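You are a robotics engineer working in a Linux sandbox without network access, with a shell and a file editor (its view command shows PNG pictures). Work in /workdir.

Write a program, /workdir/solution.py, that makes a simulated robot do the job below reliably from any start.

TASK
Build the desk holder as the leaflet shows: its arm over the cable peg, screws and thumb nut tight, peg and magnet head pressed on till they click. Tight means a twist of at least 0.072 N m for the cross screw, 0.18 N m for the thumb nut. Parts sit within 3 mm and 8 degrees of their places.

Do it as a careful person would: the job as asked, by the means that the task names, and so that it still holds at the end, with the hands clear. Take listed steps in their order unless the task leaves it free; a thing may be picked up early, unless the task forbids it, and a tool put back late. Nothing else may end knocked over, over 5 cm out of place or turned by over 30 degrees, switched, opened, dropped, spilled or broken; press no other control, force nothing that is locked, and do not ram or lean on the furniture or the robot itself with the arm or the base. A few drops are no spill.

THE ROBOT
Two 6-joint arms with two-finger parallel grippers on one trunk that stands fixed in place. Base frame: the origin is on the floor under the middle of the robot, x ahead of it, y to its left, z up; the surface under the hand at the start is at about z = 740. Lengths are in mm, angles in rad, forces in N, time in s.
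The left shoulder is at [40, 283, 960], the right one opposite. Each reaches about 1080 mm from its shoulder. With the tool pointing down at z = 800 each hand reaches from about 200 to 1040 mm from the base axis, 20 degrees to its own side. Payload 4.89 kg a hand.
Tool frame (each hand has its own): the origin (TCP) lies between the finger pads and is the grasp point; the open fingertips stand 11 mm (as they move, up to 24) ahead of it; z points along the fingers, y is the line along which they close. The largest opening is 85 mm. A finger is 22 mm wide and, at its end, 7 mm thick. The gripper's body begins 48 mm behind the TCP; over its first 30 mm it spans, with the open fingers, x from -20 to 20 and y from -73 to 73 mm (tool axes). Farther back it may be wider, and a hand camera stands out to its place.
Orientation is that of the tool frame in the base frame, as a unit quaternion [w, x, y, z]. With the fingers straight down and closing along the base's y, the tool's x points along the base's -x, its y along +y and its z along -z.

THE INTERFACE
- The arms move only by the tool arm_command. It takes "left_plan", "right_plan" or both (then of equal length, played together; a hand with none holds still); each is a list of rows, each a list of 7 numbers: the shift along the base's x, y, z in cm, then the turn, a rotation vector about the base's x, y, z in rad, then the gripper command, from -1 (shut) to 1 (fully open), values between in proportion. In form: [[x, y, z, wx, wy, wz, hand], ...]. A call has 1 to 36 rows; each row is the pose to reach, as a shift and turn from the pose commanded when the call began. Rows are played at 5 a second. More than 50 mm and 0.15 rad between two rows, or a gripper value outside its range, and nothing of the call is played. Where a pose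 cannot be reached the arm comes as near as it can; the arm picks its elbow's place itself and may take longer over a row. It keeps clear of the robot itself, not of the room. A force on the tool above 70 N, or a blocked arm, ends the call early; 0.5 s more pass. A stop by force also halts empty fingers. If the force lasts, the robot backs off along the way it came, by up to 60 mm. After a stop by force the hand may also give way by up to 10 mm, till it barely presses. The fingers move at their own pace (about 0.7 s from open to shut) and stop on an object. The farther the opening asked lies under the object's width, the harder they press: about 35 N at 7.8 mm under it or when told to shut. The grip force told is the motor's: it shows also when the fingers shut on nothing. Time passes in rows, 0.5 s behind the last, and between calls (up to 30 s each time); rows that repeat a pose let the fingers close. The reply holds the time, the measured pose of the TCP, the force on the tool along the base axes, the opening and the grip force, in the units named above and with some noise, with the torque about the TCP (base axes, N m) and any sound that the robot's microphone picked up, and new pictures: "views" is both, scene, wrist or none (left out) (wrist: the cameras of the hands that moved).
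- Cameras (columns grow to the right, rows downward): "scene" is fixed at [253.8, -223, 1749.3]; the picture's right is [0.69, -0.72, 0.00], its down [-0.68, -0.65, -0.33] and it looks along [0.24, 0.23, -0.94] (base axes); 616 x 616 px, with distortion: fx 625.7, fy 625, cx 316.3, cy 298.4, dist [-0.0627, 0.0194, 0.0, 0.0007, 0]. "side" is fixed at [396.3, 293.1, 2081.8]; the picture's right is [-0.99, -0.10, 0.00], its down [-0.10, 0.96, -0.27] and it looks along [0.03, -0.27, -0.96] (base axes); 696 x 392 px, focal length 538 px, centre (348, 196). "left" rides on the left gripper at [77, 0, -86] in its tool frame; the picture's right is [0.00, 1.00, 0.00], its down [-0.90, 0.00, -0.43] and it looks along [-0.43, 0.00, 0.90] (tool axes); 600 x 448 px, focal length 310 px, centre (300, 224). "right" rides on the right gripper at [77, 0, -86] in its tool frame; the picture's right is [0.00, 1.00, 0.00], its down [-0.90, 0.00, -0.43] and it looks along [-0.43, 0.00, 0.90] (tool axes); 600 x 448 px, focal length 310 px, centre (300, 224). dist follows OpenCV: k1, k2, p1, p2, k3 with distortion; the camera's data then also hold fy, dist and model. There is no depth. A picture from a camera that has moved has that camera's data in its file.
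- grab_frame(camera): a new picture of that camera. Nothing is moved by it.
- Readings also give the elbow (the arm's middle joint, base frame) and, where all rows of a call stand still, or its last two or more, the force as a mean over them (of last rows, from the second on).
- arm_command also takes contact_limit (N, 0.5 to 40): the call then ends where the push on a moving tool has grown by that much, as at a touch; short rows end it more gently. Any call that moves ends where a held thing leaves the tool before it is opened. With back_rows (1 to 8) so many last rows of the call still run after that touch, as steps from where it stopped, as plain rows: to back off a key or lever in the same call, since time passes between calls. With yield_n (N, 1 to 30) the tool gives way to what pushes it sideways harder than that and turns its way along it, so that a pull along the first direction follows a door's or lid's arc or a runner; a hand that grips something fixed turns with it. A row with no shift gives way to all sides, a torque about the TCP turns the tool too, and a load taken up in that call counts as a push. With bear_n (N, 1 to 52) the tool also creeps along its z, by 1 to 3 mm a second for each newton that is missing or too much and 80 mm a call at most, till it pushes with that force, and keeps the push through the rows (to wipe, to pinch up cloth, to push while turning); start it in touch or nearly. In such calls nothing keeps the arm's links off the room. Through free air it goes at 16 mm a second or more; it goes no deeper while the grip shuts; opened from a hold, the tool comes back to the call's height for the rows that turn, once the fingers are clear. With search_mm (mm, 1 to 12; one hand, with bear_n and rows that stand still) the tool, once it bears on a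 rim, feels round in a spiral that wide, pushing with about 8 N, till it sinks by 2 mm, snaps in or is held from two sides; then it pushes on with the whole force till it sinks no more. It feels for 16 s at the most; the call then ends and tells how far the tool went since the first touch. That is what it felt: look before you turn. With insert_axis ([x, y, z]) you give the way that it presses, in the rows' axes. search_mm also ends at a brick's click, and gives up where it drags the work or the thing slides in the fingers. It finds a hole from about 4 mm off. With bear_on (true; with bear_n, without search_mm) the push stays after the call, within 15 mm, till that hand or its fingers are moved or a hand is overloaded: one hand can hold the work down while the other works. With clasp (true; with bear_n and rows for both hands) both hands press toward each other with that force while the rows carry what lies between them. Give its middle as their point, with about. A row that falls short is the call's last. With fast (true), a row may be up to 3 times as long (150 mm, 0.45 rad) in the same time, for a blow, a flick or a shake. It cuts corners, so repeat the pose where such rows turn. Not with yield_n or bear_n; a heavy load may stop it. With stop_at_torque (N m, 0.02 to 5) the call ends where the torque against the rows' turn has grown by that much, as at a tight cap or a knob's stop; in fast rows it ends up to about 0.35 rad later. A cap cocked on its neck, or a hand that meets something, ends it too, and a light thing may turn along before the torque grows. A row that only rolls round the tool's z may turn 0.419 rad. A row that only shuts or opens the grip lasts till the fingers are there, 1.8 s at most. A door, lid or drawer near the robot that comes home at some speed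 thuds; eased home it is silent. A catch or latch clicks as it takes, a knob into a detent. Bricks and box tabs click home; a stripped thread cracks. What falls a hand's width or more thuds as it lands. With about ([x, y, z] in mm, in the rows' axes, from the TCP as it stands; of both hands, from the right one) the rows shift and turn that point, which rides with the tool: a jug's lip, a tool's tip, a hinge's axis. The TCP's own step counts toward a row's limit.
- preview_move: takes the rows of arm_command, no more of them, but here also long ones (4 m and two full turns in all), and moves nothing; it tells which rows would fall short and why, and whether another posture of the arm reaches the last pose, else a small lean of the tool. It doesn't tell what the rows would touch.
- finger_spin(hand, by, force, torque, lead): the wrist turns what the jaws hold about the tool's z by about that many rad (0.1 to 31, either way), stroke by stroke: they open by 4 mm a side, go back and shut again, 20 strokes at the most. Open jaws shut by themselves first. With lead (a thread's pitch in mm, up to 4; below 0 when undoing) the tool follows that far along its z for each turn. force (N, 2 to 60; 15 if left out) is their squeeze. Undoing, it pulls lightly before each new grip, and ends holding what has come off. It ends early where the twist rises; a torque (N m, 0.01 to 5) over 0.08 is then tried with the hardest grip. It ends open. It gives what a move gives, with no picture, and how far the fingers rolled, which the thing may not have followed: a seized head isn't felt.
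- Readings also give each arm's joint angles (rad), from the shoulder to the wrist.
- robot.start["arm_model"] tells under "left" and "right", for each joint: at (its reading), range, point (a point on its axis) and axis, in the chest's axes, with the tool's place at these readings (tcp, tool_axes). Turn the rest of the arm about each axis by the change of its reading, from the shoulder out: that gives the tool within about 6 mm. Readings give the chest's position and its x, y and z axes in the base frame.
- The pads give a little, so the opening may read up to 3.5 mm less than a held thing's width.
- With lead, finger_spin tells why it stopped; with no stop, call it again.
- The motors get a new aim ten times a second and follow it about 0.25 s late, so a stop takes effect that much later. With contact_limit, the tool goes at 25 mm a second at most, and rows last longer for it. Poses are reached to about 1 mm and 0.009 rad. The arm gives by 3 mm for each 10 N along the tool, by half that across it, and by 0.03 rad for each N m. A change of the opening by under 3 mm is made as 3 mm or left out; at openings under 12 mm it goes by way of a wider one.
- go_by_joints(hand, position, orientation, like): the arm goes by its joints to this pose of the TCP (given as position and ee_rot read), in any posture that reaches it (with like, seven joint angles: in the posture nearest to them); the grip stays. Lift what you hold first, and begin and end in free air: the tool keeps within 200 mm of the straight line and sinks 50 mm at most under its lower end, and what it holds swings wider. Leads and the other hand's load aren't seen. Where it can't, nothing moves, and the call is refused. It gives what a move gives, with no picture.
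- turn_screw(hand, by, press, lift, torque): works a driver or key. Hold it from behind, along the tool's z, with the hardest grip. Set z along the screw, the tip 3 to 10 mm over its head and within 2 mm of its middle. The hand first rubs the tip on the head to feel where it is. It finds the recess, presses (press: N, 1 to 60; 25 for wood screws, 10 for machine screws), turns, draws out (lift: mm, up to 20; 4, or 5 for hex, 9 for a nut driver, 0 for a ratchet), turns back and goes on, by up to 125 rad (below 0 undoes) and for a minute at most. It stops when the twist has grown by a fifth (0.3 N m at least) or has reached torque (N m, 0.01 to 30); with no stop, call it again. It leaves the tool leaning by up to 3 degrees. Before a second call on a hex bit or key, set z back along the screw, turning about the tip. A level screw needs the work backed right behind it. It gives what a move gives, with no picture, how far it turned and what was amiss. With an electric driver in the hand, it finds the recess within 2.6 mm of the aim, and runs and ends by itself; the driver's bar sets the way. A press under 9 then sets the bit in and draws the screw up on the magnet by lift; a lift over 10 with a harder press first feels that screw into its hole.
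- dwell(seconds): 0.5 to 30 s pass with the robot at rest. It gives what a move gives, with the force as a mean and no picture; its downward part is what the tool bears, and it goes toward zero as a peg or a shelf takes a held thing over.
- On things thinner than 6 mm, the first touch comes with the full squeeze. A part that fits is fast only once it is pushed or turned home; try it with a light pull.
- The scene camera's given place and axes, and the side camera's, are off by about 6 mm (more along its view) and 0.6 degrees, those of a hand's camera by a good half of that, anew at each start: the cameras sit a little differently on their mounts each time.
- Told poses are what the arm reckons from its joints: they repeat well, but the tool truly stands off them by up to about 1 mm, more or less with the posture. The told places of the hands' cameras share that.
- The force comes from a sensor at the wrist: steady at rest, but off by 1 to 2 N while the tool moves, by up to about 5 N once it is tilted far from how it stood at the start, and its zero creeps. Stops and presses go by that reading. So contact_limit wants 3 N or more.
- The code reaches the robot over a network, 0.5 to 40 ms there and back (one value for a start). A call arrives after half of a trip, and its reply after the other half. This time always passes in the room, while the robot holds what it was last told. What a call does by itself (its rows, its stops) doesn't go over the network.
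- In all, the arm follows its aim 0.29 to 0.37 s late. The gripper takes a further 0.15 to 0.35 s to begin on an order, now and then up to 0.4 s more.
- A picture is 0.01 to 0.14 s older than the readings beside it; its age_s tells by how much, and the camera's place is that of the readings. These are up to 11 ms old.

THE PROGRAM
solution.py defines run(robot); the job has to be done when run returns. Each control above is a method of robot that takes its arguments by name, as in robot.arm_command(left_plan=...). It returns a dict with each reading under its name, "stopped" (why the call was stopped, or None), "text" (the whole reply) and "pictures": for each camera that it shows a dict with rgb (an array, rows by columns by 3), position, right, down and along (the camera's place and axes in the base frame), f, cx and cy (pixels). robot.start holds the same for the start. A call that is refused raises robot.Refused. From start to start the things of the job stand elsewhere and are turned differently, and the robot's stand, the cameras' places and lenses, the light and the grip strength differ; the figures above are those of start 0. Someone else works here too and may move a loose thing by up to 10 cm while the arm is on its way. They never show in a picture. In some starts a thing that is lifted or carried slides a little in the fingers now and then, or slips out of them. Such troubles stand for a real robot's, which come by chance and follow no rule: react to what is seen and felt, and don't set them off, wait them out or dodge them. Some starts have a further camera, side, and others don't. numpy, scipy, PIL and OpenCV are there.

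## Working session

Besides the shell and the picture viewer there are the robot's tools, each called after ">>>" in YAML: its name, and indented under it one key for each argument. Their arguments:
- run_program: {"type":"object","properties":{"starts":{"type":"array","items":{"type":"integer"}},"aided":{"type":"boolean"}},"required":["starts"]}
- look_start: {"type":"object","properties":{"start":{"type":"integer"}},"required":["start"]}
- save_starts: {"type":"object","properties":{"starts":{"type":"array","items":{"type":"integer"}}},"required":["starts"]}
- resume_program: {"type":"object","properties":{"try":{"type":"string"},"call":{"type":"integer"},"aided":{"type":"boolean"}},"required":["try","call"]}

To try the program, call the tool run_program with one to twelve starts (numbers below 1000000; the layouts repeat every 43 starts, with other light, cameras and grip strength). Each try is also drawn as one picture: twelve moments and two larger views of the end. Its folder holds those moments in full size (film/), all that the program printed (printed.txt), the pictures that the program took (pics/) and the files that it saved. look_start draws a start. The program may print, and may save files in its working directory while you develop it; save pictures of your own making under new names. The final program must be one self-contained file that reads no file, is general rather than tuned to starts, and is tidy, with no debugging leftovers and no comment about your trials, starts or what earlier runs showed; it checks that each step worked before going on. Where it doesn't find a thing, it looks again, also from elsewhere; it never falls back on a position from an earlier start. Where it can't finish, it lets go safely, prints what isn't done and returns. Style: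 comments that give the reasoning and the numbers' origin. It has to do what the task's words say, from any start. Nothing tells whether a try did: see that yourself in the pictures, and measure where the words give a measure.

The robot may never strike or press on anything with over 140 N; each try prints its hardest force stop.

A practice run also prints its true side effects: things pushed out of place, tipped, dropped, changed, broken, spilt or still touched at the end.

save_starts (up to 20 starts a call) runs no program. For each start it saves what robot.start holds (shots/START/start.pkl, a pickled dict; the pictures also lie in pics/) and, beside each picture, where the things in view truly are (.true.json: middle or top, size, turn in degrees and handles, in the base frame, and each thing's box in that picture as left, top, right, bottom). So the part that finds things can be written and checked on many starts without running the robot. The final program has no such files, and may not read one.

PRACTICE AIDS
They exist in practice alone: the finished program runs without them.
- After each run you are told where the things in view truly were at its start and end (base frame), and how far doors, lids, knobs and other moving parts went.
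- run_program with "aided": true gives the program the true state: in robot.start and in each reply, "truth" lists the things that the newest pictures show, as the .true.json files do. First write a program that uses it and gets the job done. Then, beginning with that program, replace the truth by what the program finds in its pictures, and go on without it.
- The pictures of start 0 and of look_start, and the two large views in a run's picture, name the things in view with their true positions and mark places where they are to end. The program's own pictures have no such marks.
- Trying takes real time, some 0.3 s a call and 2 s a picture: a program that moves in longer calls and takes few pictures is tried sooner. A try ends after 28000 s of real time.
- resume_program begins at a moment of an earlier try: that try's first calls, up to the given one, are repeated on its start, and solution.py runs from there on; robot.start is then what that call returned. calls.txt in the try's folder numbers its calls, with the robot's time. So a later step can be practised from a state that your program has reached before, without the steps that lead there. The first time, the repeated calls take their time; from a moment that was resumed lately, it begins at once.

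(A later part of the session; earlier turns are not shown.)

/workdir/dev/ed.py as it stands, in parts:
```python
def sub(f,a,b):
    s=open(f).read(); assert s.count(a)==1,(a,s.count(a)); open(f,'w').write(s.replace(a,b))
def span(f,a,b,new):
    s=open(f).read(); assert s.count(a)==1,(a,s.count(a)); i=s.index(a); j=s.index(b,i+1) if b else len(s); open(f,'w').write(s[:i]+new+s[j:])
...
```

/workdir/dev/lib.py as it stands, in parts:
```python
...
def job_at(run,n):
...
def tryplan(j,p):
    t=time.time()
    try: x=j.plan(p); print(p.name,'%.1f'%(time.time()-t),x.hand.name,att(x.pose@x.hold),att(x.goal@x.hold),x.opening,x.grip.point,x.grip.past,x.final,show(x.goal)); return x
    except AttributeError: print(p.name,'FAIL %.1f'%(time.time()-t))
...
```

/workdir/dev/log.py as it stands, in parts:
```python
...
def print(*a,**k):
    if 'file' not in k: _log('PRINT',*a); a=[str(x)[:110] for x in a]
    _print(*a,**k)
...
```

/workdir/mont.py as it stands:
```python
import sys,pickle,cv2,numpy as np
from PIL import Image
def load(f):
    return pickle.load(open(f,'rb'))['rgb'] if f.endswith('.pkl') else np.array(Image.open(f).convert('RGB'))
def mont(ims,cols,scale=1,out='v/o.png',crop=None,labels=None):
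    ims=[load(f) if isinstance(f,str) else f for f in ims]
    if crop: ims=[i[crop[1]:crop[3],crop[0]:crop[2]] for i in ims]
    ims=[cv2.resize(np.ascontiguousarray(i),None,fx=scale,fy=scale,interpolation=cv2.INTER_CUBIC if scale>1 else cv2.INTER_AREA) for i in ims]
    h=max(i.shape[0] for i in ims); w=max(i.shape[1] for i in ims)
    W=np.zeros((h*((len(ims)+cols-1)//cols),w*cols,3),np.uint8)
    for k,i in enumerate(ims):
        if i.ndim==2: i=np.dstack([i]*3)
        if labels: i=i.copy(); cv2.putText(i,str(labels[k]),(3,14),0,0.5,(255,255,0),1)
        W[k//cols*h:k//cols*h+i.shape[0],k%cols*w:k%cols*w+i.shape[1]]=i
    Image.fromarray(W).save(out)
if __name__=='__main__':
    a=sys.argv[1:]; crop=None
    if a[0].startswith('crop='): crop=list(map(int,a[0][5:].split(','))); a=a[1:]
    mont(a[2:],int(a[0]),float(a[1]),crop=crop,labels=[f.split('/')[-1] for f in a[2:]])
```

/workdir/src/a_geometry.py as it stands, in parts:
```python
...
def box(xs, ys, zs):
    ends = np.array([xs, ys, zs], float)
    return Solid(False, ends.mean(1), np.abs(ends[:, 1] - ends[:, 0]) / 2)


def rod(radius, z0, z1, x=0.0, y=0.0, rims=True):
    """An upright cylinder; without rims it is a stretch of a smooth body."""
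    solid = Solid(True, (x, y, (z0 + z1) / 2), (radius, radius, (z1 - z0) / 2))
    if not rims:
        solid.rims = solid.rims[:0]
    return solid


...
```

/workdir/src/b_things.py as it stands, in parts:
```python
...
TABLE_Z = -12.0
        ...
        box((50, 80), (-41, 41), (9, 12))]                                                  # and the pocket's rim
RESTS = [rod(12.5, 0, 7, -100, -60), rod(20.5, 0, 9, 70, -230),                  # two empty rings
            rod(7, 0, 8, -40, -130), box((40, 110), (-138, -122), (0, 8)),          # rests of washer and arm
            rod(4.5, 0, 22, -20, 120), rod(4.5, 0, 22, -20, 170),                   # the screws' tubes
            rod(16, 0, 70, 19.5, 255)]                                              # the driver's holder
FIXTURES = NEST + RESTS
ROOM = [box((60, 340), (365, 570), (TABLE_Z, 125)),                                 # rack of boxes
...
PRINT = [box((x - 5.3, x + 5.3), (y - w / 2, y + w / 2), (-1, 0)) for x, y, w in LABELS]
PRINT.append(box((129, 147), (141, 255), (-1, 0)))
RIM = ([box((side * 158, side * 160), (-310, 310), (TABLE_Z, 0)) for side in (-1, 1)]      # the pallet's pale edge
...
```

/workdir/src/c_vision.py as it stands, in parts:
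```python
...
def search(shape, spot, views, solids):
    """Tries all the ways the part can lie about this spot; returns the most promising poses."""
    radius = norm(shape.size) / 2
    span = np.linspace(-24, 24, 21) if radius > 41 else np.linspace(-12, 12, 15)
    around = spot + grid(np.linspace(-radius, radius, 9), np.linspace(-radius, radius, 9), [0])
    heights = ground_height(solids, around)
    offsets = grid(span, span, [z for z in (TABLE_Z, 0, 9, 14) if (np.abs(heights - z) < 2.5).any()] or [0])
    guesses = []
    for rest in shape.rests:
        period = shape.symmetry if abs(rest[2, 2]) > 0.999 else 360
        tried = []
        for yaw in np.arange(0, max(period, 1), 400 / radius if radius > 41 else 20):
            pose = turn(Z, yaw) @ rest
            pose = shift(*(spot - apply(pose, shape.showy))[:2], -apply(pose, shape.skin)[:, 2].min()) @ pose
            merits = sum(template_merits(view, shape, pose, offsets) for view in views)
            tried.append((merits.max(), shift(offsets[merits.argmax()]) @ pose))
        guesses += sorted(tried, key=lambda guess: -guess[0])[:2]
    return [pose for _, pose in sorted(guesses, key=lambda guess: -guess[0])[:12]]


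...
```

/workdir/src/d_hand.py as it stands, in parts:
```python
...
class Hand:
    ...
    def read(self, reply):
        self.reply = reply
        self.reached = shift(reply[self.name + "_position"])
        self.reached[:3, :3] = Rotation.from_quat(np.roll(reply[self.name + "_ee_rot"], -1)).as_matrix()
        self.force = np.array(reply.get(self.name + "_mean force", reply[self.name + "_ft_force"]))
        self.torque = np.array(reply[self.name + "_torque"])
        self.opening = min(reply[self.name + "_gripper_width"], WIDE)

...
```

```bash
cd /workdir && cat build.sh lg dev/log.py dev/lib.py dev/ed.py dev/inj.py dev/mc.py; ls runs | tr '\n' ' '; nproc; df -h /workdir | tail -1
```

```text
#!/bin/sh
# ./build.sh  -> with logging ; ./build.sh final -> clean
cd /workdir
if [ "$1" = final ]; then cat src/*.py > solution.py; else cat src/*.py dev/log.py $1 > solution.py; fi
python3 -c "import runpy; runpy.run_path('solution.py')" ; rm -f log.txt; wc -l solution.py
#!/bin/bash
# lg RUN START FROM [N] [WIDTH] [EXCLUDE]
sed -n "/$3/,\$p" /workdir/runs/$1_start$2/log.txt | grep -v -E "home_in|PRINT|feel|survey|bear_n': 4|'touch'${6:+|$6}" | sed "s/arm_comma //; s/'contact_limit'/cl/; s/'insert_axis': \[0, 0, -1\]/ax/; s/ -> None//; s/stopped in row [0-9]* (\w* hand): //; s/-> plan //; s/ hand would fall short//; s/it sank and bears again, or is held from two sides/sank/" | cut -c1-${5:-170} | awk '{k=substr($0,7,40)} k!=p{print} {p=k}' | head -${4:-40}


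# ======== dev logging ========
import pickle as _pk, time as _time, traceback as _tb
_LOG=open('log.txt','w'); _S={'t':0,'truth':{},'n':0}
np.set_printoptions(suppress=True,precision=2,linewidth=200)
def _log(*a): print('%5.0f'%_S['t'],*a,file=_LOG,flush=True)
def _show(T,sh=None):
    if T is None: return 'None'
    p=T[:3,3] if sh is None else apply(T,sh.middle)
    return '(%.1f %.1f %.1f t%.1f y%.1f)'%(*p,degrees_between(T[:3,2],Z),np.degrees(np.arctan2(T[1,0],T[0,0])))
def _att(T):
    a=np.degrees(attitude(T)); return '[%.0f %.0f %.0f lean %.0f %.0f spin %.0f]'%(*T[:3,3],*a)
def _f(x):
    if isinstance(x,Fit): return 'fit%s s%.2f m%d'%(_show(x.pose),x.share,x.merit)
    if isinstance(x,Plan): return 'plan %s pick%s put%s open%d grip%s/%s final=%d'%(x.hand.name,_att(x.pose@x.hold),_att(x.goal@x.hold),x.opening,x.grip.point,x.grip.past,x.final)
    if isinstance(x,Part): return x.name
    if isinstance(x,View): return 'v%d'%x.n
    if isinstance(x,np.ndarray) and x.shape==(4,4): return _show(x)
    if isinstance(x,(list,tuple)): return '['+' '.join(map(_f,x))+']'
    if isinstance(x,float): return '%.2f'%x
    return '' if callable(x) else str(x)
def _wrap(cls,name,args=True,extra=None):
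    f=getattr(cls,name)
    def g(self,*a,**k):
        try: r=f(self,*a,**k)
        except (Retry,GiveUp) as e: _log('!!',name,type(e).__name__,str(e)[:200],'v%d'%_S['n'],_f(_FL[-4:]) if name=='measure' else ''); raise
        _log(name,_f(a if args is True else a[:args]),'->',_f(r),extra(self) if extra else ''); return r
    setattr(cls,name,g)
class _Spy:
    def __init__(s,r): s.r=r; s.start=r.start; s.Refused=r.Refused; s.k=0
    def __getattr__(s,n):
        def f(**k):
            r=getattr(s.r,n)(**k); s.k+=1; _S['k']=s.k; _S['t']=r.get('t',_S['t']); _S['last']=r.get('truth')
            ex=[l[:330] for l in r['text'].split('\n') if not l.startswith(('left_','right_','chest','t:','every row')) and 'joints allow' not in l]
            if n=='preview_move' and ex: _log('   preview',ex[0][:130])
            elif n not in('grab_frame','preview_move','dwell') and (ex or 'bear_n' in k or n!='arm_command'):
                h=k.get('hand') or ('left' if 'left_plan' in k else 'right')
                _log('   #%d'%s.k,n[:9],{a:b for a,b in k.items() if 'plan' not in a and n=='arm_command'},'p',r[h+'_position'],'F',r[h+'_ft_force'],'T',r[h+'_torque'][2],'w',r[h+'_gripper_width'],['touch' if 'changed by as much' in e else e.split('; the commanded')[0].replace('the right tool went since the first touch','went') for e in ex])
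            return r
        return f
_take=Camera.take
def _take2(self,picture,tool,opening):
    v=_take(self,picture,tool,opening); _S['n']+=1; v.n=_S['n']; _S['seen']=_S['last']
    _pk.dump(dict(picture={**picture,'rgb':None},call=_S['k'],hand=_S['job'].hand.name,opening=opening,pallet=self.pallet,error=self.error,mount=self.told_mount,cast=self.cast,truth=_S['last'],poses=[p.pose for p in _S['job'].parts],base=_S['job'].base.pose,held=_S['job'].held,leaflet=(_S['job'].leaflet.pose,_S['job'].leaflet.half)),open('v%d.pkl'%v.n,'wb'))
    return v
Camera.take=_take2
_init=Job.__init__
def _init2(self,r): _S['job']=self; _init(self,r)
Job.__init__=_init2
_hi=Hand.home_in
def _hi2(self,target,*a,**k):
    r=_hi(self,target,*a,**k); _log('   home_in err',(self.tool-target)[:3,3],rotation_vector(self.tool@inv(target))*1e3); return r
Hand.home_in=_hi2
_ch=Job.check_hold
def _ch2(self,view,*a,**k):
    b=self.held; r=_ch(self,view,*a,**k); _log('check_hold',_f(view),'d',(self.held-b)[:3,3],np.degrees(rotation_vector(self.held@inv(b))),_f(r)); return r
Job.check_hold=_ch2
_at=Job.attempt
def _at2(self,name,*a):
    _log('=====',name,'#%d'%_S.get('k',0),'cpu %.0f'%_time.process_time()); return _at(self,name,*a)
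Job.attempt=_at2
_wrap(Bench,'calibrate',extra=lambda s:(s.hand.name,len(s.hand.camera.sightings),s.hand.camera.pallet[:3,3],s.hand.camera.unknowns[:3]))
_wrap(Bench,'survey',extra=lambda s:_show(s.leaflet.pose))
for _n,_a in (('candidates',1),('plan',1)): _wrap(Bench,_n,_a,lambda s:'v%d'%_S['n'])
_wrap(Job,'pick',1,lambda s:'v%d %s w%.1f'%(_S['n'],_show(s.load.pose),s.hand.opening))
for _n,_a in (('lower',0),('set_down',0)): _wrap(Job,_n,_a)
_fit=fit; _FL=[]
def fit(*a,**k):
    r=_fit(*a,**k); _FL.append(r); del _FL[:-40]; return r
_wrap(Job,'track',True,lambda s:_f(_FL[-2:] if _FL[-1].pose[2,3]>1 else _FL[-1:]))
_me=Job.measure
def _me2(self,p):
    n=_S['n']; r=_me(self,p)
    if _S['n']>n: F=_FL[-32:-1] if r<99 else _FL[-31:]; _log('measure [%s] -> %.2f'%(p.name,r),_f([max(F[:4],key=lambda f:f.merit),max(F[4:],key=lambda f:f.merit)]),'v%d'%_S['n'],_tr(p))
    return r
Job.measure=_me2
def _tr(p):
    P=inv(_S['job'].hand.camera.pallet)
    return 'true'+''.join('(%.0f %.0f %.0f t%d)'%(*apply(P,t['centre']),t['tilt']) for t in _S['seen'] or [] if t['name'].endswith(p.name))
_in=Bench.inspect
def _in2(self,p):
    r=_in(self,p); _log('inspect [%s] ->'%p.name,r and 'mid%s s%.2f'%(_show(r.pose,p.shape),r.share),'v%d'%_S['n'],_tr(p)); return r
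Bench.inspect=_in2
_ft=find_tip
def find_tip(v,t):
    r=_ft(v,t); _log('find_tip',_f(v),r,'held',_S['job'].held[:3,3]); return r
_wrap(Hand,'feel',0,lambda s:s.tool[:3,3])
_sk=Hand.skill
def _sk2(self,name,**k):
    r=_sk(self,name,**k); j=_S['job']
    if name=='turn_screw': _log('   screw in tool',apply(inv(self.tool),j.driver.place[:3,3]),_att(self.tool))
    return r
Hand.skill=_sk2
_print=print
def print(*a,**k):
    if 'file' not in k: _log('PRINT',*a); a=[str(x)[:110] for x in a]
    _print(*a,**k)
_run=run
def run(robot):
    try: _run(_Spy(robot))
    except Exception: _log(_tb.format_exc()); print(_tb.format_exc()[-700:])
    _log('end cpu %.0f'%_time.process_time())
import sys,glob,pickle,time; sys.path[:0]=['/workdir','/workdir/dev']
exec(''.join(open(f).read() for f in sorted(glob.glob('/workdir/src/*.py'))))
from mont import mont
np.set_printoptions(suppress=True,precision=2,linewidth=200)
def ld(f): return pickle.load(open(f,'rb'))
def tool_of(P):
    T=shift(P['tp']); T[:3,:3]=P['tR']; return T
def take(C,f):
    P=ld(f); v=C.take(P,tool_of(P),P['width']); v.P=P; return v
def over(view,items,c=None,half=60,scale=4,g=.7):
    """crop about c with outlines of (shape,pose) items"""
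    c=view.project(apply(items[0][1],items[0][0].middle) if c is None else c)
    M=np.array([[scale,0,(half-c[0])*scale],[0,scale,(half-c[1])*scale]])
    im=cv2.warpAffine((255*(view.rgb/255)**g).astype(np.uint8),M,(int(2*half*scale),)*2,flags=cv2.INTER_CUBIC)
    for sh,T in items:
        for p in view.outline(sh,T)[1]: cv2.circle(im,tuple(np.rint((M@[*p,1])*8).astype(int).tolist()),7,(255,255,0),-1,cv2.LINE_AA,3)
    return im
def show(T,sh=None):
    p=T[:3,3] if sh is None else apply(T,sh.middle)
    return '(%.1f %.1f %.1f t%.0f y%.0f)'%(*p,degrees_between(T[:3,2],Z),np.degrees(np.arctan2(T[1,0],T[0,0])))
def cams11():
    O=np.array([485,70,752.]); CC={}
    for h in('right','left'):
        C=CC[h]=Camera(); C.pallet=C.first_guess=shift(O)
        for f in sorted(glob.glob(f'runs/004_start11/cal_{h}_*.pkl')): C.learn(take(C,f))
    def get(f):
        P=ld(f); e=P['tR'].T@(P['position']-P['tp']); return take(CC['left' if e[1]>.4 else 'right'],f)
    return get
def lv(run,n):
    """view n of a logged run"""
    d=ld(f'{run}/v{n}.pkl'); C=Camera(); C.pallet,C.error,C.told_mount,C.cast=d['pallet'],d['error'],d['mount'],d['cast']
    f=sorted((f for f in glob.glob(f"{run}/pics/*.png") if '/000_' not in f),key=lambda f:int(f.split('/')[-1].split('_')[0]))[n-1]
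    P=dict(d['picture']); P['rgb']=cv2.imread(f)[...,::-1]; v=View(P,C,d['opening']); v.d=d; v.n=n; return v
SH=[PEG,COLUMN,SCREW,SCREW,DRIVER,COVER,ARM,WASHER,NUT,HEAD]
def world(v,without=()):
    L=copy.copy(LEAFLET); L.pose,L.half=v.d['leaflet']
    return FLOORS+FIXTURES+ROOM+[L]+[s for i,(sh,T) in enumerate(zip(SH,v.d['poses'])) if T is not None and i not in without for s in sh.at(T)]
class Stub:
    class Refused(Exception): pass
    def __init__(s): s.start=ld(sorted(glob.glob('/workdir/shots/*/start.pkl'))[0])
    def preview_move(s,**k): return {'text':'ok'}
def job_at(run,n):
    v=lv(run,n); j=Job(Stub())
    for h in j.hands: h.camera=v.camera; h.camera.sightings=[1]
    j.park=lambda:None
    for p,T in zip(j.parts,v.d['poses']): p.pose=T
    j.base.pose=v.d['base']; L=copy.copy(LEAFLET); L.pose,L.half=v.d['leaflet']; j.leaflet=L
    j.hand=[h for h in j.hands if h.name==v.d['hand']][0]
    j.hand.reached=j.hand.aim=v.camera.pallet@v.tool
    return j,v
def att(T):
    a=np.degrees(attitude(T)); return '[%.0f %.0f %.0f lean %.0f %.0f spin %.0f]'%(*T[:3,3],*a)
def tryplan(j,p):
    t=time.time()
    try: x=j.plan(p); print(p.name,'%.1f'%(time.time()-t),x.hand.name,att(x.pose@x.hold),att(x.goal@x.hold),x.opening,x.grip.point,x.grip.past,x.final,show(x.goal)); return x
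    except AttributeError: print(p.name,'FAIL %.1f'%(time.time()-t))
def last(r): return len(glob.glob(r+'/v*.pkl'))
def tr(v,names): return [(t['name'].split()[-1],*map(int,t['centre']),int(t['yaw']),t['tilt']) for t in v.d['truth'] if any(t['name'].endswith(n) for n in names)]
def sub(f,a,b):
    s=open(f).read(); assert s.count(a)==1,(a,s.count(a)); open(f,'w').write(s.replace(a,b))
def span(f,a,b,new):
    s=open(f).read(); assert s.count(a)==1,(a,s.count(a)); i=s.index(a); j=s.index(b,i+1) if b else len(s); open(f,'w').write(s[:i]+new+s[j:])
G,T,V,H,B,J=['/workdir/src/'+n+'.py' for n in ('a_geometry','b_things','c_vision','d_hand','e_bench','f_job')]

_rng=np.random.default_rng(int(_time.time()*1e6)%999999); _done=set()
_tv=Bench.travel
def _tv2(self,target):
    p=self.load
    if p is None or p in _done or p.name not in _INJ: return _tv(self,target)
    _done.add(p); hand=self.hand
    def play(poses,**o):
        del hand.play
        k=int(_rng.integers(0,max(len(poses)-2,1)))
        if k>24: hand.play(poses[:k-8]); poses=poses[k-8:]; k=8
        poses=(poses+poses[-1:]*6)[:k+6]; rows=hand.rows(poses)
        for r in rows[k:]: r[6]=2*(self.grasp.grip.width+8)/WIDE-1
        hand.read(hand.robot.arm_command(**{hand.name+'_plan':rows})); hand.aim=hand.reached
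        if p.shape in (COLUMN,DRIVER): hand.move(raised(hand.tool,60))
        hand.set_jaw(0); _log('INJECT',p.name,_att(hand.tool)); return 'injected'
    hand.play=play
    return _tv(self,target)
Bench.travel=_tv2
_st=Job.steps
def _drv(self):
    self.fetch(self.driver); self.aim_driver()
    self.grasp.goal, self.grasp.final = self.driver.home, False
    self.set_down()
def _st2(self):
    global _INJ
    s=_st(self)
    if _MODE=='A': _INJ=['cable peg','column','screw','screwdriver']; return s[:5]+[('driver',lambda:_drv(self))]
    _INJ=['foot cover','arm','washer','thumb nut','magnet head']; return s[:3]+s[6:]
Job.steps=_st2
def print(*a,**k):
    if 'file' in k: return _print(*a,**k)
    _log('PRINT',*a)
    if 'Starting' not in a[0]: _print(a[0][:100])
exec(open('/workdir/dev/lib.py').read())
rng=np.random.default_rng(int(sys.argv[1])); N=int(sys.argv[2])
R='runs/017_start0'
import re
views={m[1]:int(m[2]) for m in re.finditer(r'plan \[(.*?)\].* v(\d+)',open(R+'/log.txt').read())}
RESTS={'cable peg':tilts(0,90,90,180),'column':tilts(0,92,92)+[turn(X,106)],'screw':tilts(0,80,80,180),'screwdriver':tilts(85),'foot cover':[turn(X,a) for a in (0,0,90,180)],
 'arm':tilts(0,0,194)+ON_SIDES,'washer':tilts(0),'thumb nut':tilts(0,0,90,180),'magnet head':tilts(0,0,180)}
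for name in sys.argv[3:] or RESTS:
  for k in range(N):
    j,v=job_at(R,views[name]); p=[q for q in j.parts if q.name==name][-1]; others=j.solids(p)
    while True:
        i=rng.integers(len(RESTS[name])); T=turn(Z,rng.uniform(0,360))@RESTS[name][i]
        c=np.array([20+rng.normal()*70,rng.normal()*110,0])
        T=shift(c-apply(T,p.shape.middle)*(1,1,0))@T; T=raised(T,ground_height(FLOORS+FIXTURES[:1],c[None])[0]-apply(T,p.shape.skin)[:,2].min())
        if abs(c[0])<190 and distances(others,apply(T,p.shape.skin)).min()>-.1: break
    p.pose=T; t=time.time(); out=[]
    for n in range(4):
        if not (x:=j.plan(p)): out.append('FAIL'); break
        out.append('%d>%d'%(degrees_between((x.pose@x.hold)[:3,2],-Z),degrees_between((x.goal@x.hold)[:3,2],-Z)))
        if x.final: break
        p.pose=x.goal
    else: out.append('LOOP')
    print(name,i,show(T,p.shape),' '.join(out),'%.0fs'%(time.time()-t),flush=True)
003_start3 004_start11 005_start11 006_start11 007_start11 008_start11 009_start11 010_start11 011_start11 012_start10 012_start18 012_start22 012_start25 012_start35 012_start4 012_start7 012_start9 013_start10 013_start18 013_start22 013_start25 013_start35 013_start4 013_start7 013_start9 014_start4 015_start10 015_start11 015_start22 015_start3 015_start4 015_start7 016_start10 016_start11 016_start22 016_start7 017_start0 017_start1 017_start2 017_start5 017_start6 017_start8 018_start2 018_start3 018_start8 019_start12 019_start13 019_start14 019_start15 020_start10 020_start16 020_start17 020_start18 020_start21 020_start22 020_start3 020_start35 020_start36 020_start4 020_start7 020_start9 021_start0 021_start1 021_start2 022_start0 023_start0 024_start18 024_start36 024_start9 2
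/dev/vda        252G  3.2G   79G   4% /
```

```bash
cd /workdir && cat > /tmp/t1.py <<'E'
exec(open('/workdir/dev/lib.py').read())
import re
for R in ['runs/020_start3','runs/020_start35','runs/020_start16']:
    L=open(R+'/log.txt').read()
    for m in re.finditer(r'plan \[(.*?)\] -> (.*) v(\d+)',L):
        if m[1] not in ('column','screw','foot cover','cable peg'): continue
        j,v=job_at(R,int(m[3]))
        ps=[q for q in j.parts if q.name==m[1]]
        p=ps[0] if len(ps)==1 or ps[0].is_home else ps[1]
        print('  was',m[2]); tryplan(j,p)
E
python3 /tmp/t1.py
```

```text
  was plan right pick[89 -177 33 lean 0 0 spin 60] put[12 -0 35 lean 0 0 spin 60] open34 grip(0, 0, 15)/7 final=1
cable peg 0.9 right [90 -177 33 lean 0 0 spin 60] [12 -0 35 lean 0 0 spin 60] 34 (0, 0, 15) 7 True (12.0 0.0 2.0 t0 y60)
  was plan right pick[-126 249 101 lean 0 0 spin 94] put[65 0 110 lean 0 0 spin -15] open32 grip(0, 0, 92)/16 final=1
column 0.8 right [-126 249 101 lean 0 0 spin 94] [65 0 110 lean 0 0 spin -15] 32 (0, 0, 92) 16 True (65.2 0.5 9.0 t0 y-0)
  was plan right pick[-12 115 44 lean 13 22 spin -30] put[68 39 42 lean -24 7 spin 75] open23 grip(0, 0, 12)/3 final=1
screw 4.9 right [-12 115 44 lean 13 22 spin -30] [68 39 42 lean -24 7 spin 75] 23.2 (0, 0, 12) 3 True (65.1 29.6 10.5 t0 y75)
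  was plan right pick[-20 161 44 lean 25 -0 spin 90] put[62 -37 42 lean 24 -7 spin 75] open23 grip(0, 0, 12)/3 final=1
screw 4.3 right [-20 161 44 lean 25 -0 spin 90] [62 -37 42 lean 24 -7 spin 75] 23.2 (0, 0, 12) 3 True (64.8 -28.3 10.5 t0 y75)
  was plan left pick[142 173 28 lean 12 22 spin -30] put[65 -41 37 lean 25 -0 spin -90] open49 grip(-33, 0, 9)/2.5 final=1
foot cover 3.6 left [142 173 28 lean 12 22 spin -30] [65 -41 37 lean 25 -0 spin -90] 49 (-33, 0, 9) 2.5 True (65.3 0.9 9.0 t0 y90)
  was plan right pick[-201 29 17 lean -0 -34 spin 179] put[-136 -101 31 lean -28 -48 spin -30] open34 grip(0, 0, 18)/1.5 final=0
cable peg 0.4 left [-184 30 17 lean 0 4 spin -1] [-121 -110 28 lean 0 5 spin 0] 34 (0, 0, 15) 7 False (-108.0 -110.0 9.9 t90 y0)
  was plan right pick[-84 -201 36 lean -12 18 spin 24] put[4 -5 41 lean 12 -22 spin 30] open34 grip(0, 0, 18)/1.5 final=1
cable peg 0.9 right [-95 -208 32 lean -9 15 spin 29] [12 -0 35 lean 0 0 spin 30] 34 (0, 0, 15) 7 True (12.0 0.0 2.0 t0 y30)
  was plan right pick[111 184 101 lean 0 0 spin 95] put[65 1 110 lean 0 0 spin 90] open32 grip(0, 0, 92)/16 final=1
column 0.9 right [111 184 101 lean 0 0 spin 95] [65 1 110 lean 0 0 spin 90] 32 (0, 0, 92) 16 True (65.1 0.5 9.0 t0 y-0)
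  was plan right pick[-22 129 44 lean -24 -6 spin 105] put[62 38 42 lean -24 -7 spin 105] open23 grip(0, 0, 12)/3 final=1
screw 4.0 right [-22 129 44 lean -24 -6 spin 105] [62 38 42 lean -24 -7 spin 105] 23.2 (0, 0, 12) 3 True (64.8 29.1 10.5 t0 y105)
  was plan right pick[-20 161 44 lean 25 -0 spin 90] put[62 -38 42 lean 24 -6 spin 75] open23 grip(0, 0, 12)/3 final=1
screw 3.4 right [-20 161 44 lean 25 -0 spin 90] [62 -38 42 lean 24 -6 spin 75] 23.2 (0, 0, 12) 3 True (64.8 -28.6 10.5 t0 y75)
  was plan right pick[-147 96 28 lean 22 -12 spin 62] put[65 -33 37 lean 25 -0 spin 90] open49 grip(-24, 0, 9)/2.5 final=1
foot cover 2.1 right [-153 85 27 lean 16 -8 spin 62] [65 -45 36 lean 18 -0 spin 90] 49 (-33, 0, 9) 2.5 True (64.9 0.3 9.0 t0 y90)
  was plan right pick[-2 -209 33 lean 0 0 spin -60] put[12 0 35 lean 0 0 spin -30] open34 grip(0, 0, 15)/7 final=1
cable peg 1.4 right [-2 -198 27 lean -50 -1 spin 97] [12 -0 35 lean 0 0 spin 90] 34 (0, 0, 15) 7 True (12.0 0.0 2.0 t0 y90)
  was plan right pick[39 147 101 lean 0 0 spin 117] put[65 0 110 lean 0 0 spin 90] open32 grip(0, 0, 92)/16 final=1
column 0.9 right [39 147 101 lean 0 0 spin 116] [65 0 110 lean 0 0 spin 90] 32 (0, 0, 92) 16 True (65.2 0.1 9.0 t0 y0)
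  was plan right pick[-22 129 44 lean -24 -6 spin 105] put[62 38 42 lean -24 -7 spin 105] open23 grip(0, 0, 12)/3 final=1
screw 4.4 right [-22 129 44 lean -24 -6 spin 105] [62 38 42 lean -24 -7 spin 105] 23.2 (0, 0, 12) 3 True (64.7 29.4 10.5 t0 y105)
  was plan right pick[-20 161 44 lean 25 0 spin 90] put[63 -38 42 lean 24 -6 spin 75] open23 grip(0, 0, 12)/3 final=1
screw 4.2 right [-20 161 44 lean 25 -0 spin 90] [63 -38 42 lean 24 -6 spin 75] 23.2 (0, 0, 12) 3 True (65.1 -28.7 10.5 t0 y75)
  was plan right pick[132 162 28 lean 25 -1 spin 88] put[65 -32 37 lean 25 -0 spin 90] open49 grip(-24, 0, 9)/2.5 final=1
foot cover 4.4 right [132 162 28 lean 25 -1 spin 88] [65 -32 37 lean 25 -0 spin 90] 49 (-24, 0, 9) 2.5 True (64.9 0.4 9.0 t0 y90)
```

```bash
cd /workdir && cat > /tmp/e.py <<'E'
exec(open('/workdir/dev/ed.py').read())
span(T,'RESTS = [','FIXTURES =','''RESTS = [rod(12.5, 0, 7, -100, -60), rod(20.5, 0, 9, 70, -230),                  # two empty rings
         rod(7, 0, 8, -40, -130), box((34, 110), (-137.5, -122.5), (0, 8)),      # rests of washer and arm
         rod(4.5, 0, 22, -20, 120), rod(4.5, 0, 22, -20, 170),                   # the screws' tubes
         rod(16, 0, 70, 19.5, 255)]                                              # the driver's holder
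''')
sub(T,'PRINT.append(box((129, 147), (141, 255), (-1, 0)))','PRINT += [box((130, 148.7), (140.5, 255.7), (-1, 0)), box((-2.5, 2.5), (-43, -17), (8, 9))]     # title; on the base')
sub(V,'(TABLE_Z, 0, 9, 14) if (np.abs(heights - z) < 2.5)','(TABLE_Z, 0, 8, 14) if (np.abs(heights - z) < 2.5)')
E
python3 /tmp/e.py; ./lg 019 14 INJECT 60 190 "preview|check_hold|track|lower|bear_n" | cut -c1-190
```

```text
  113 INJECT cable peg [-27 -183 75 lean -9 -9 spin 10]
  129 candidates [cable peg] -> [fit(-78.8 -264.2 2.7 t12.7 y0.4) s0.52 m50 fit(-87.0 -273.7 5.6 t54.9 y40.0) s0.52 m49 fit(23.5 331.6 12.7 t140.1 y-99.7) s0.19 m-11] v26
  140 inspect [cable peg] -> mid(-78.3 -266.5 10.5 t89.5 y23.6) s0.62 v28 true(-79 -267 10 t90)
  140 plan [cable peg] right pick[-60 -254 27 lean -25 37 spin 34] put[-4 -4 36 lean 12 -43 spin 15] open34 grip(0, 0, 18)/1.5 final=1 v28
  157 pick [cable peg] v29 (-87.9 -273.2 10.4 t89.5 y23.6) w19.7
  190 measure [cable peg] -> 4.55 [fit(12.1 -0.3 6.6 t0.2 y0.2) s0.70 m346 fit(12.4 -0.2 6.6 t1.3 y0.1) s0.71 m357] v32 true(13 -0 18 t1)
  207 measure [cable peg] -> 0.66 [fit(12.3 -0.1 2.7 t0.2 y0.3) s0.72 m357 fit(12.4 0.0 2.7 t0.7 y0.3) s0.73 m361] v34 true(12 -0 14 t0)
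  207 ===== setting the column in its pocket #148 cpu 22
  214 inspect [column] -> mid(-154.8 1.2 63.0 t0.0 y115.6) s0.74 v36 true(-155 1 63 t0)
  214 plan [column] right pick[-155 1 101 lean 0 0 spin 86] put[65 0 110 lean 0 0 spin -30] open32 grip(0, 0, 92)/16 final=1 v36
  231 pick [column] v37 (-155.0 1.5 0.0 t0.0 y115.7) w17.5
  240 INJECT column [65 0 187 lean 0 -0 spin -30]
  246 measure [column] -> inf [fit(66.1 0.0 13.0 t0.2 y7.3) s0.68 m793 fit(66.4 0.2 12.5 t0.2 y7.2) s0.68 m807] v39 true(66 -0 75 t0)
  252 inspect [column] -> mid(66.4 0.3 75.3 t0.0 y7.5) s0.70 v41 true(66 -0 75 t0)
  252 plan [column] right pick[66 0 113 lean -0 0 spin -23] put[65 -0 110 lean 0 0 spin -30] open32 grip(0, 0, 92)/16 final=1 v41
  274 pick [column] v42 (66.8 0.1 12.3 t0.0 y7.6) w17.5
  295 measure [column] -> 0.49 [fit(64.8 0.1 9.5 t0.0 y0.2) s0.70 m916 fit(64.8 0.1 9.4 t0.0 y0.2) s0.70 m900] v45 true(65 -0 73 t0)
  295 ===== setting the first screw in #212 cpu 30
  301 inspect [screw] -> mid(-19.8 120.1 19.0 t0.0 y-0.0) s0.59 v47 true(-19 170 20 t0)(-19 120 20 t0)
  301 plan [screw] right pick[-12 115 44 lean 13 22 spin -30] put[67 38 42 lean -24 6 spin 75] open23 grip(0, 0, 12)/3 final=1 v47
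  319 pick [screw] v48 (-19.9 120.1 12.0 t0.0 y-30.0) w9.1
  327 INJECT screw [67 38 99 lean -24 7 spin 75]
  334 measure [screw] -> inf [fit(64.9 29.2 2.4 t0.0 y0.0) s0.28 m9 fit(64.9 29.2 1.8 t0.2 y0.0) s0.28 m10] v50 true(-19 170 20 t0)(43 63 10 t75)
  340 inspect [screw] v52 true(-19 170 20 t0)(43 63 10 t75)
  352 candidates [screw] -> [fit(140.6 249.7 6.5 t101.1 y80.9) s0.56 m51 fit(-212.1 -172.9 -5.6 t105.4 y-179.8) s0.34 m14 fit(-212.4 -157.6 -5.9 t95.6 y168.1) s0.28 m6 fit(-200.0 -216.0 -9.8
  358 inspect [screw] v58 true(-19 170 19 t0)(43 63 10 t75)
  371 inspect [screw] v60 true
  377 inspect [screw] v62 true
  384 candidates [screw] -> [fit(63.8 28.0 15.4 t98.9 y-84.2) s0.54 m67 fit(42.8 57.1 8.9 t70.7 y98.8) s0.44 m51 fit(90.7 8.7 15.2 t78.9 y-179.8) s0.43 m51 fit(66.8 29.5 22.3 t101.6 y-96.9) 
  397 inspect [screw] v66 true(-20 170 19 t0)(42 63 10 t75)
  403 inspect [screw] v68 true(42 63 10 t75)
  419 candidates [screw] -> [fit(141.0 150.1 2.8 t78.1 y100.7) s0.53 m57 fit(-211.2 418.9 -4.2 t103.4 y-175.9) s0.27 m5 fit(-211.2 418.8 -4.1 t103.8 y-176.1) s0.26 m4 fit(-192.4 390.1 -12.0 
  427 inspect [screw] -> mid(135.8 161.1 8.4 t6.9 y-0.2) s0.46 v74 true(-19 170 19 t0)(43 63 10 t75)
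  427 plan [screw] right pick[142 157 34 lean 9 18 spin -14] put[67 38 42 lean -24 6 spin 75] open23 grip(0, 0, 12)/3 final=1 v74
  444 !! pick Retry the fingers missed the screw v75 
  449 inspect [screw] -> mid(141.9 157.1 3.1 t87.4 y-178.7) s0.48 v77 true(-19 170 19 t0)(43 63 10 t75)
  449 plan [screw] v77
  456 inspect [screw] -> mid(138.6 158.6 6.7 t174.0 y-179.9) s0.45 v79 true(-19 170 19 t0)(43 63 10 t75)
  456 plan [screw] v79
  462 inspect [screw] -> mid(137.7 149.2 2.6 t89.6 y38.0) s0.51 v81 true(-19 170 19 t0)(43 63 10 t75)
  462 plan [screw] v81
  468 inspect [screw] -> mid(137.7 149.3 2.0 t92.1 y-177.4) s0.52 v83 true(-19 170 19 t0)(43 63 10 t75)
  468 plan [screw] v83
  473 inspect [screw] -> mid(137.9 149.1 2.3 t90.7 y-179.8) s0.55 v85 true(-19 170 19 t0)(43 63 10 t75)
  473 plan [screw] v85
  479 inspect [screw] -> mid(137.8 149.2 2.1 t92.9 y-179.3) s0.51 v87 true(-19 170 19 t0)(43 63 10 t75)
  479 plan [screw] v87
  485 inspect [screw] -> mid(137.7 149.1 2.3 t90.6 y-179.0) s0.54 v89 true(-19 170 19 t0)(43 63 10 t75)
  485 plan [screw] v89
  491 inspect [screw] -> mid(137.7 149.4 2.1 t95.4 y179.6) s0.50 v91 true(-19 170 19 t0)(43 63 10 t75)
  491 plan [screw] v91
  491 ===== taking the hand away #372 cpu 62
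  496 end cpu 62
```

```bash
cd /workdir && for s in 12 13 15; do echo == $s; grep -E "INJECT|inspect|=====|candidates" runs/019_start$s/log.txt | cut -c1-170 | sed -n '/INJECT/,$p' | head -34; done
```

```text
== 12
   62 INJECT cable peg [-16 41 138 lean -0 0 spin 102]
   74 candidates [cable peg] -> [fit(-80.6 138.1 0.0 t0.0 y0.0) s0.66 m149] v16
   82 inspect [cable peg] -> mid(-81.1 137.9 12.0 t0.0 y0.0) s0.67 v18 true(-81 138 12 t0)
  143 ===== setting the column in its pocket #98 cpu 15
  149 inspect [column] -> mid(-63.0 22.0 63.0 t0.0 y158.8) s0.75 v24 true(-63 22 63 t0)
  170 INJECT column [64 1 186 lean -0 0 spin 30]
  182 inspect [column] -> None v29 true(-17 14 71 t6)
  194 candidates [column] -> [fit(-186.8 -383.8 -2.0 t90.7 y-125.1) s0.24 m-1 fit(-59.7 -371.9 2.6 t93.6 y-115.9) s0.23 m-4 fit(-19.2 -398.5 -10.1 t2.4 y91.0) s0.17 m-90]
  225 ===== taking the hand away #234 cpu 25
== 13
   76 INJECT cable peg [35 8 77 lean -0 0 spin -15]
   87 candidates [cable peg] -> [fit(138.4 25.9 0.1 t24.9 y-140.4) s0.47 m96 fit(132.5 23.4 26.5 t149.8 y120.2) s0.45 m72 fit(55.1 316.2 15.8 t153.4 y-120.5) s0.66 m27] v
   87 candidates [thumb nut] -> [fit(139.3 -265.5 0.0 t0.0 y-0.0) s0.73 m118] v20
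   97 inspect [cable peg] -> mid(135.6 21.2 10.3 t87.2 y-72.4) s0.62 v22 true(136 22 10 t90)
  162 ===== setting the column in its pocket #121 cpu 20
  168 inspect [column] -> mid(-75.5 64.7 63.0 t0.0 y98.3) s0.73 v30 true(-76 64 63 t0)
  189 INJECT column [-6 32 204 lean -0 -0 spin -41]
  200 candidates [column] -> [fit(-38.7 20.0 16.8 t90.3 y94.6) s0.54 m279 fit(79.9 -375.3 -1.6 t90.9 y155.1) s0.21 m-15 fit(140.1 -399.2 -12.0 t0.0 y90.9) s0.16 m-44] v35
  209 inspect [column] -> None v37 true(-99 3 10 t92)
  221 inspect [column] -> None v39 true(-99 3 11 t92)
  227 inspect [column] -> None v41 true(-99 3 11 t92)
  235 candidates [column] -> [fit(-31.5 -4.6 21.0 t91.0 y88.4) s0.34 m134 fit(-28.2 9.4 14.0 t94.3 y28.6) s0.30 m63 fit(-26.3 0.4 23.2 t92.6 y41.7) s0.29 m54 fit(-29.2 21
  270 inspect [column] -> None v45 true(-99 3 11 t92)
  276 inspect [column] -> mid(-99.5 3.5 10.2 t92.1 y11.7) s0.57 v47 true(-99 3 11 t92)
  320 inspect [column] -> mid(-99.3 29.9 63.0 t0.0 y179.2) s0.74 v52 true(-99 30 63 t0)
  357 ===== setting the first screw in #249 cpu 101
  363 inspect [screw] -> mid(-20.1 120.2 19.0 t0.0 y0.0) s0.54 v58 true(-20 170 20 t0)(-20 120 20 t0)
  384 INJECT screw [42 55 85 lean -20 -14 spin 123]
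  399 candidates [screw] -> [fit(135.1 150.3 0.0 t0.0 y0.0) s0.50 m58 fit(-69.5 -141.2 6.4 t95.9 y-178.2) s0.44 m45 fit(-196.9 -235.3 -12.0 t0.0 y-0.0) s0.41 m15 fit(-198
  406 inspect [screw] -> mid(141.6 158.6 3.5 t88.3 y179.1) s0.47 v65 true(-20 170 19 t0)(-21 120 19 t0)
  414 inspect [screw] -> mid(136.1 160.6 8.2 t10.3 y-0.3) s0.48 v67 true(-20 170 19 t0)(-21 120 19 t0)
  423 inspect [screw] -> mid(139.4 167.4 4.3 t75.5 y100.3) s0.46 v70 true(-20 170 19 t0)(-21 120 19 t0)
  430 inspect [screw] -> mid(135.6 161.9 8.5 t4.8 y-0.1) s0.48 v72 true(-20 170 19 t0)(-21 120 19 t0)
  450 inspect [screw] -> mid(137.8 160.0 2.1 t90.7 y-175.9) s0.48 v75 true(-20 170 19 t0)(-21 120 19 t0)
  457 inspect [screw] -> None v77 true(-20 170 19 t0)(-21 120 19 t0)
  467 candidates [screw] -> [fit(-51.1 -130.6 9.3 t89.5 y-179.9) s0.57 m65 fit(-200.3 171.4 -8.9 t82.1 y-99.9) s0.29 m9 fit(-198.6 -23.6 -7.0 t101.5 y-60.5) s0.22 m-2 fit
  474 inspect [screw] -> None v83 true(-20 170 19 t0)(-21 120 19 t0)
  486 inspect [screw] -> None v85 true(-20 170 20 t0)(-21 120 19 t0)
  491 inspect [screw] -> None v87 true(-20 170 20 t0)(-21 120 19 t0)
  497 candidates [screw] -> [fit(62.6 -11.2 14.8 t80.6 y-0.1) s0.42 m37 fit(62.6 -11.2 14.8 t80.5 y-0.1) s0.41 m37 fit(55.3 26.5 8.6 t12.3 y-0.6) s0.39 m27 fit(54.7 25.8 
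  509 inspect [screw] -> mid(79.8 -1.7 15.1 t92.3 y-0.1) s0.55 v91 true(-20 170 20 t0)(-21 120 19 t0)
  516 inspect [screw] -> None v93 true(-20 170 20 t0)(-21 120 19 t0)
  529 candidates [screw] -> [fit(-50.9 -131.7 6.4 t89.1 y-178.1) s0.52 m69 fit(-196.7 -235.9 -12.0 t0.0 y0.0) s0.41 m15 fit(-200.2 166.0 -12.0 t0.0 y-0.1) s0.18 m-8 fit(-
  536 inspect [screw] -> None v99 true(-20 170 19 t0)(-21 120 19 t0)
== 15
   64 INJECT cable peg [12 1 77 lean -0 -0 spin 75]
   78 inspect [cable peg] -> None v16 true(68 -89 13 t0)
   90 candidates [cable peg] -> [fit(68.5 -87.9 0.0 t0.0 y139.9) s0.65 m294] v20
   98 inspect [cable peg] -> mid(68.4 -87.6 12.0 t0.0 y0.0) s0.72 v22 true(68 -89 13 t0)
  140 ===== setting the column in its pocket #108 cpu 18
  145 inspect [column] -> mid(108.9 123.2 63.0 t0.0 y162.2) s0.75 v28 true(109 122 63 t0)
  167 INJECT column [65 2 186 lean -0 -0 spin 90]
  173 ===== setting the first screw in #135 cpu 21
  179 inspect [screw] -> mid(-20.1 120.2 19.0 t0.0 y-0.0) s0.62 v33 true(-20 169 19 t0)(-20 119 19 t0)
  200 INJECT screw [63 38 60 lean -24 -6 spin 105]
  214 inspect [screw] -> None v38 true(-20 169 19 t0)(42 64 10 t75)
  225 candidates [screw] -> [fit(-211.3 -174.4 -3.9 t105.5 y178.3) s0.38 m23 fit(-211.9 -159.1 -5.4 t105.5 y178.6) s0.31 m11 fit(-196.4 -325.6 -6.5 t91.4 y100.1) s0.24 m1
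  253 inspect [screw] -> None v49 true(-20 169 20 t0)(42 64 11 t75)
  268 candidates [screw] -> [fit(-210.7 -175.9 -3.3 t106.1 y178.7) s0.34 m18 fit(-211.2 -263.9 -7.4 t97.8 y-180.0) s0.24 m2 fit(-199.0 -245.2 -9.8 t76.2 y160.0) s0.23 m1 
  280 inspect [screw] -> None v55 true(-21 169 20 t0)(42 64 11 t75)
  288 inspect [screw] -> None v57 true(-21 169 20 t0)(42 64 11 t75)
  293 inspect [screw] -> None v59 true(-21 169 20 t0)(42 64 11 t75)
  299 candidates [screw] -> [fit(10.9 -34.0 15.1 t96.3 y1.7) s0.37 m36 fit(38.8 -32.2 10.8 t70.9 y0.1) s0.37 m28 fit(-13.2 -29.3 9.9 t67.1 y0.6) s0.35 m32 fit(49.6 -27.8 
  315 inspect [screw] -> None v63 true(-20 169 20 t0)(42 64 11 t75)
  321 inspect [screw] -> None v65 true(-20 169 20 t0)(42 64 11 t75)
  336 candidates [screw] -> [fit(-210.3 436.9 -8.7 t83.8 y-39.6) s0.15 m-5 fit(-201.1 470.7 -9.8 t78.2 y80.2) s0.14 m-5 fit(-194.1 421.0 -12.9 t2.4 y-0.0) s0.10 m-9 fit(-
  344 inspect [screw] -> None v71 true(-20 169 19 t0)(42 64 10 t75)
  349 inspect [screw] -> None v73 true(-20 169 19 t0)(42 64 10 t75)
  354 inspect [screw] -> None v75 true(-20 169 19 t0)(42 64 10 t75)
  361 candidates [screw] -> [fit(41.1 56.9 11.8 t87.1 y84.2) s0.42 m41 fit(10.8 -37.4 15.1 t97.2 y-5.8) s0.38 m42 fit(63.4 2.6 14.2 t91.1 y-2.4) s0.41 m31 fit(50.5 -27.5 
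  374 inspect [screw] -> None v79 true(-20 169 19 t0)(42 64 10 t75)
  380 inspect [screw] -> None v81 true(-20 169 19 t0)(42 64 10 t75)
  395 candidates [screw] -> [fit(299.3 199.6 -6.5 t98.8 y-82.4) s0.36 m9 fit(308.3 200.2 -6.3 t99.8 y-83.4) s0.33 m8 fit(-186.2 -308.4 -10.3 t77.1 y179.8) s0.17 m-8 fit(-
  402 inspect [screw] -> None v87 true(-20 169 20 t0)(42 64 11 t75)
  407 inspect [screw] -> None v89 true(-20 169 20 t0)(42 64 11 t75)
  415 inspect [screw] -> None v91 true(-20 169 20 t0)(42 64 11 t75)
  423 candidates [screw] -> [fit(58.8 -23.8 15.3 t86.0 y-99.1) s0.38 m28 fit(55.6 -24.9 8.7 t16.1 y1.1) s0.37 m24 fit(12.0 -18.7 9.4 t77.3 y-179.2) s0.34 m22 fit(67.5 -33
  435 inspect [screw] -> None v95 true(-20 169 19 t0)(42 64 10 t75)
  441 inspect [screw] -> None v97 true(-20 169 19 t0)(42 64 10 t75)
```

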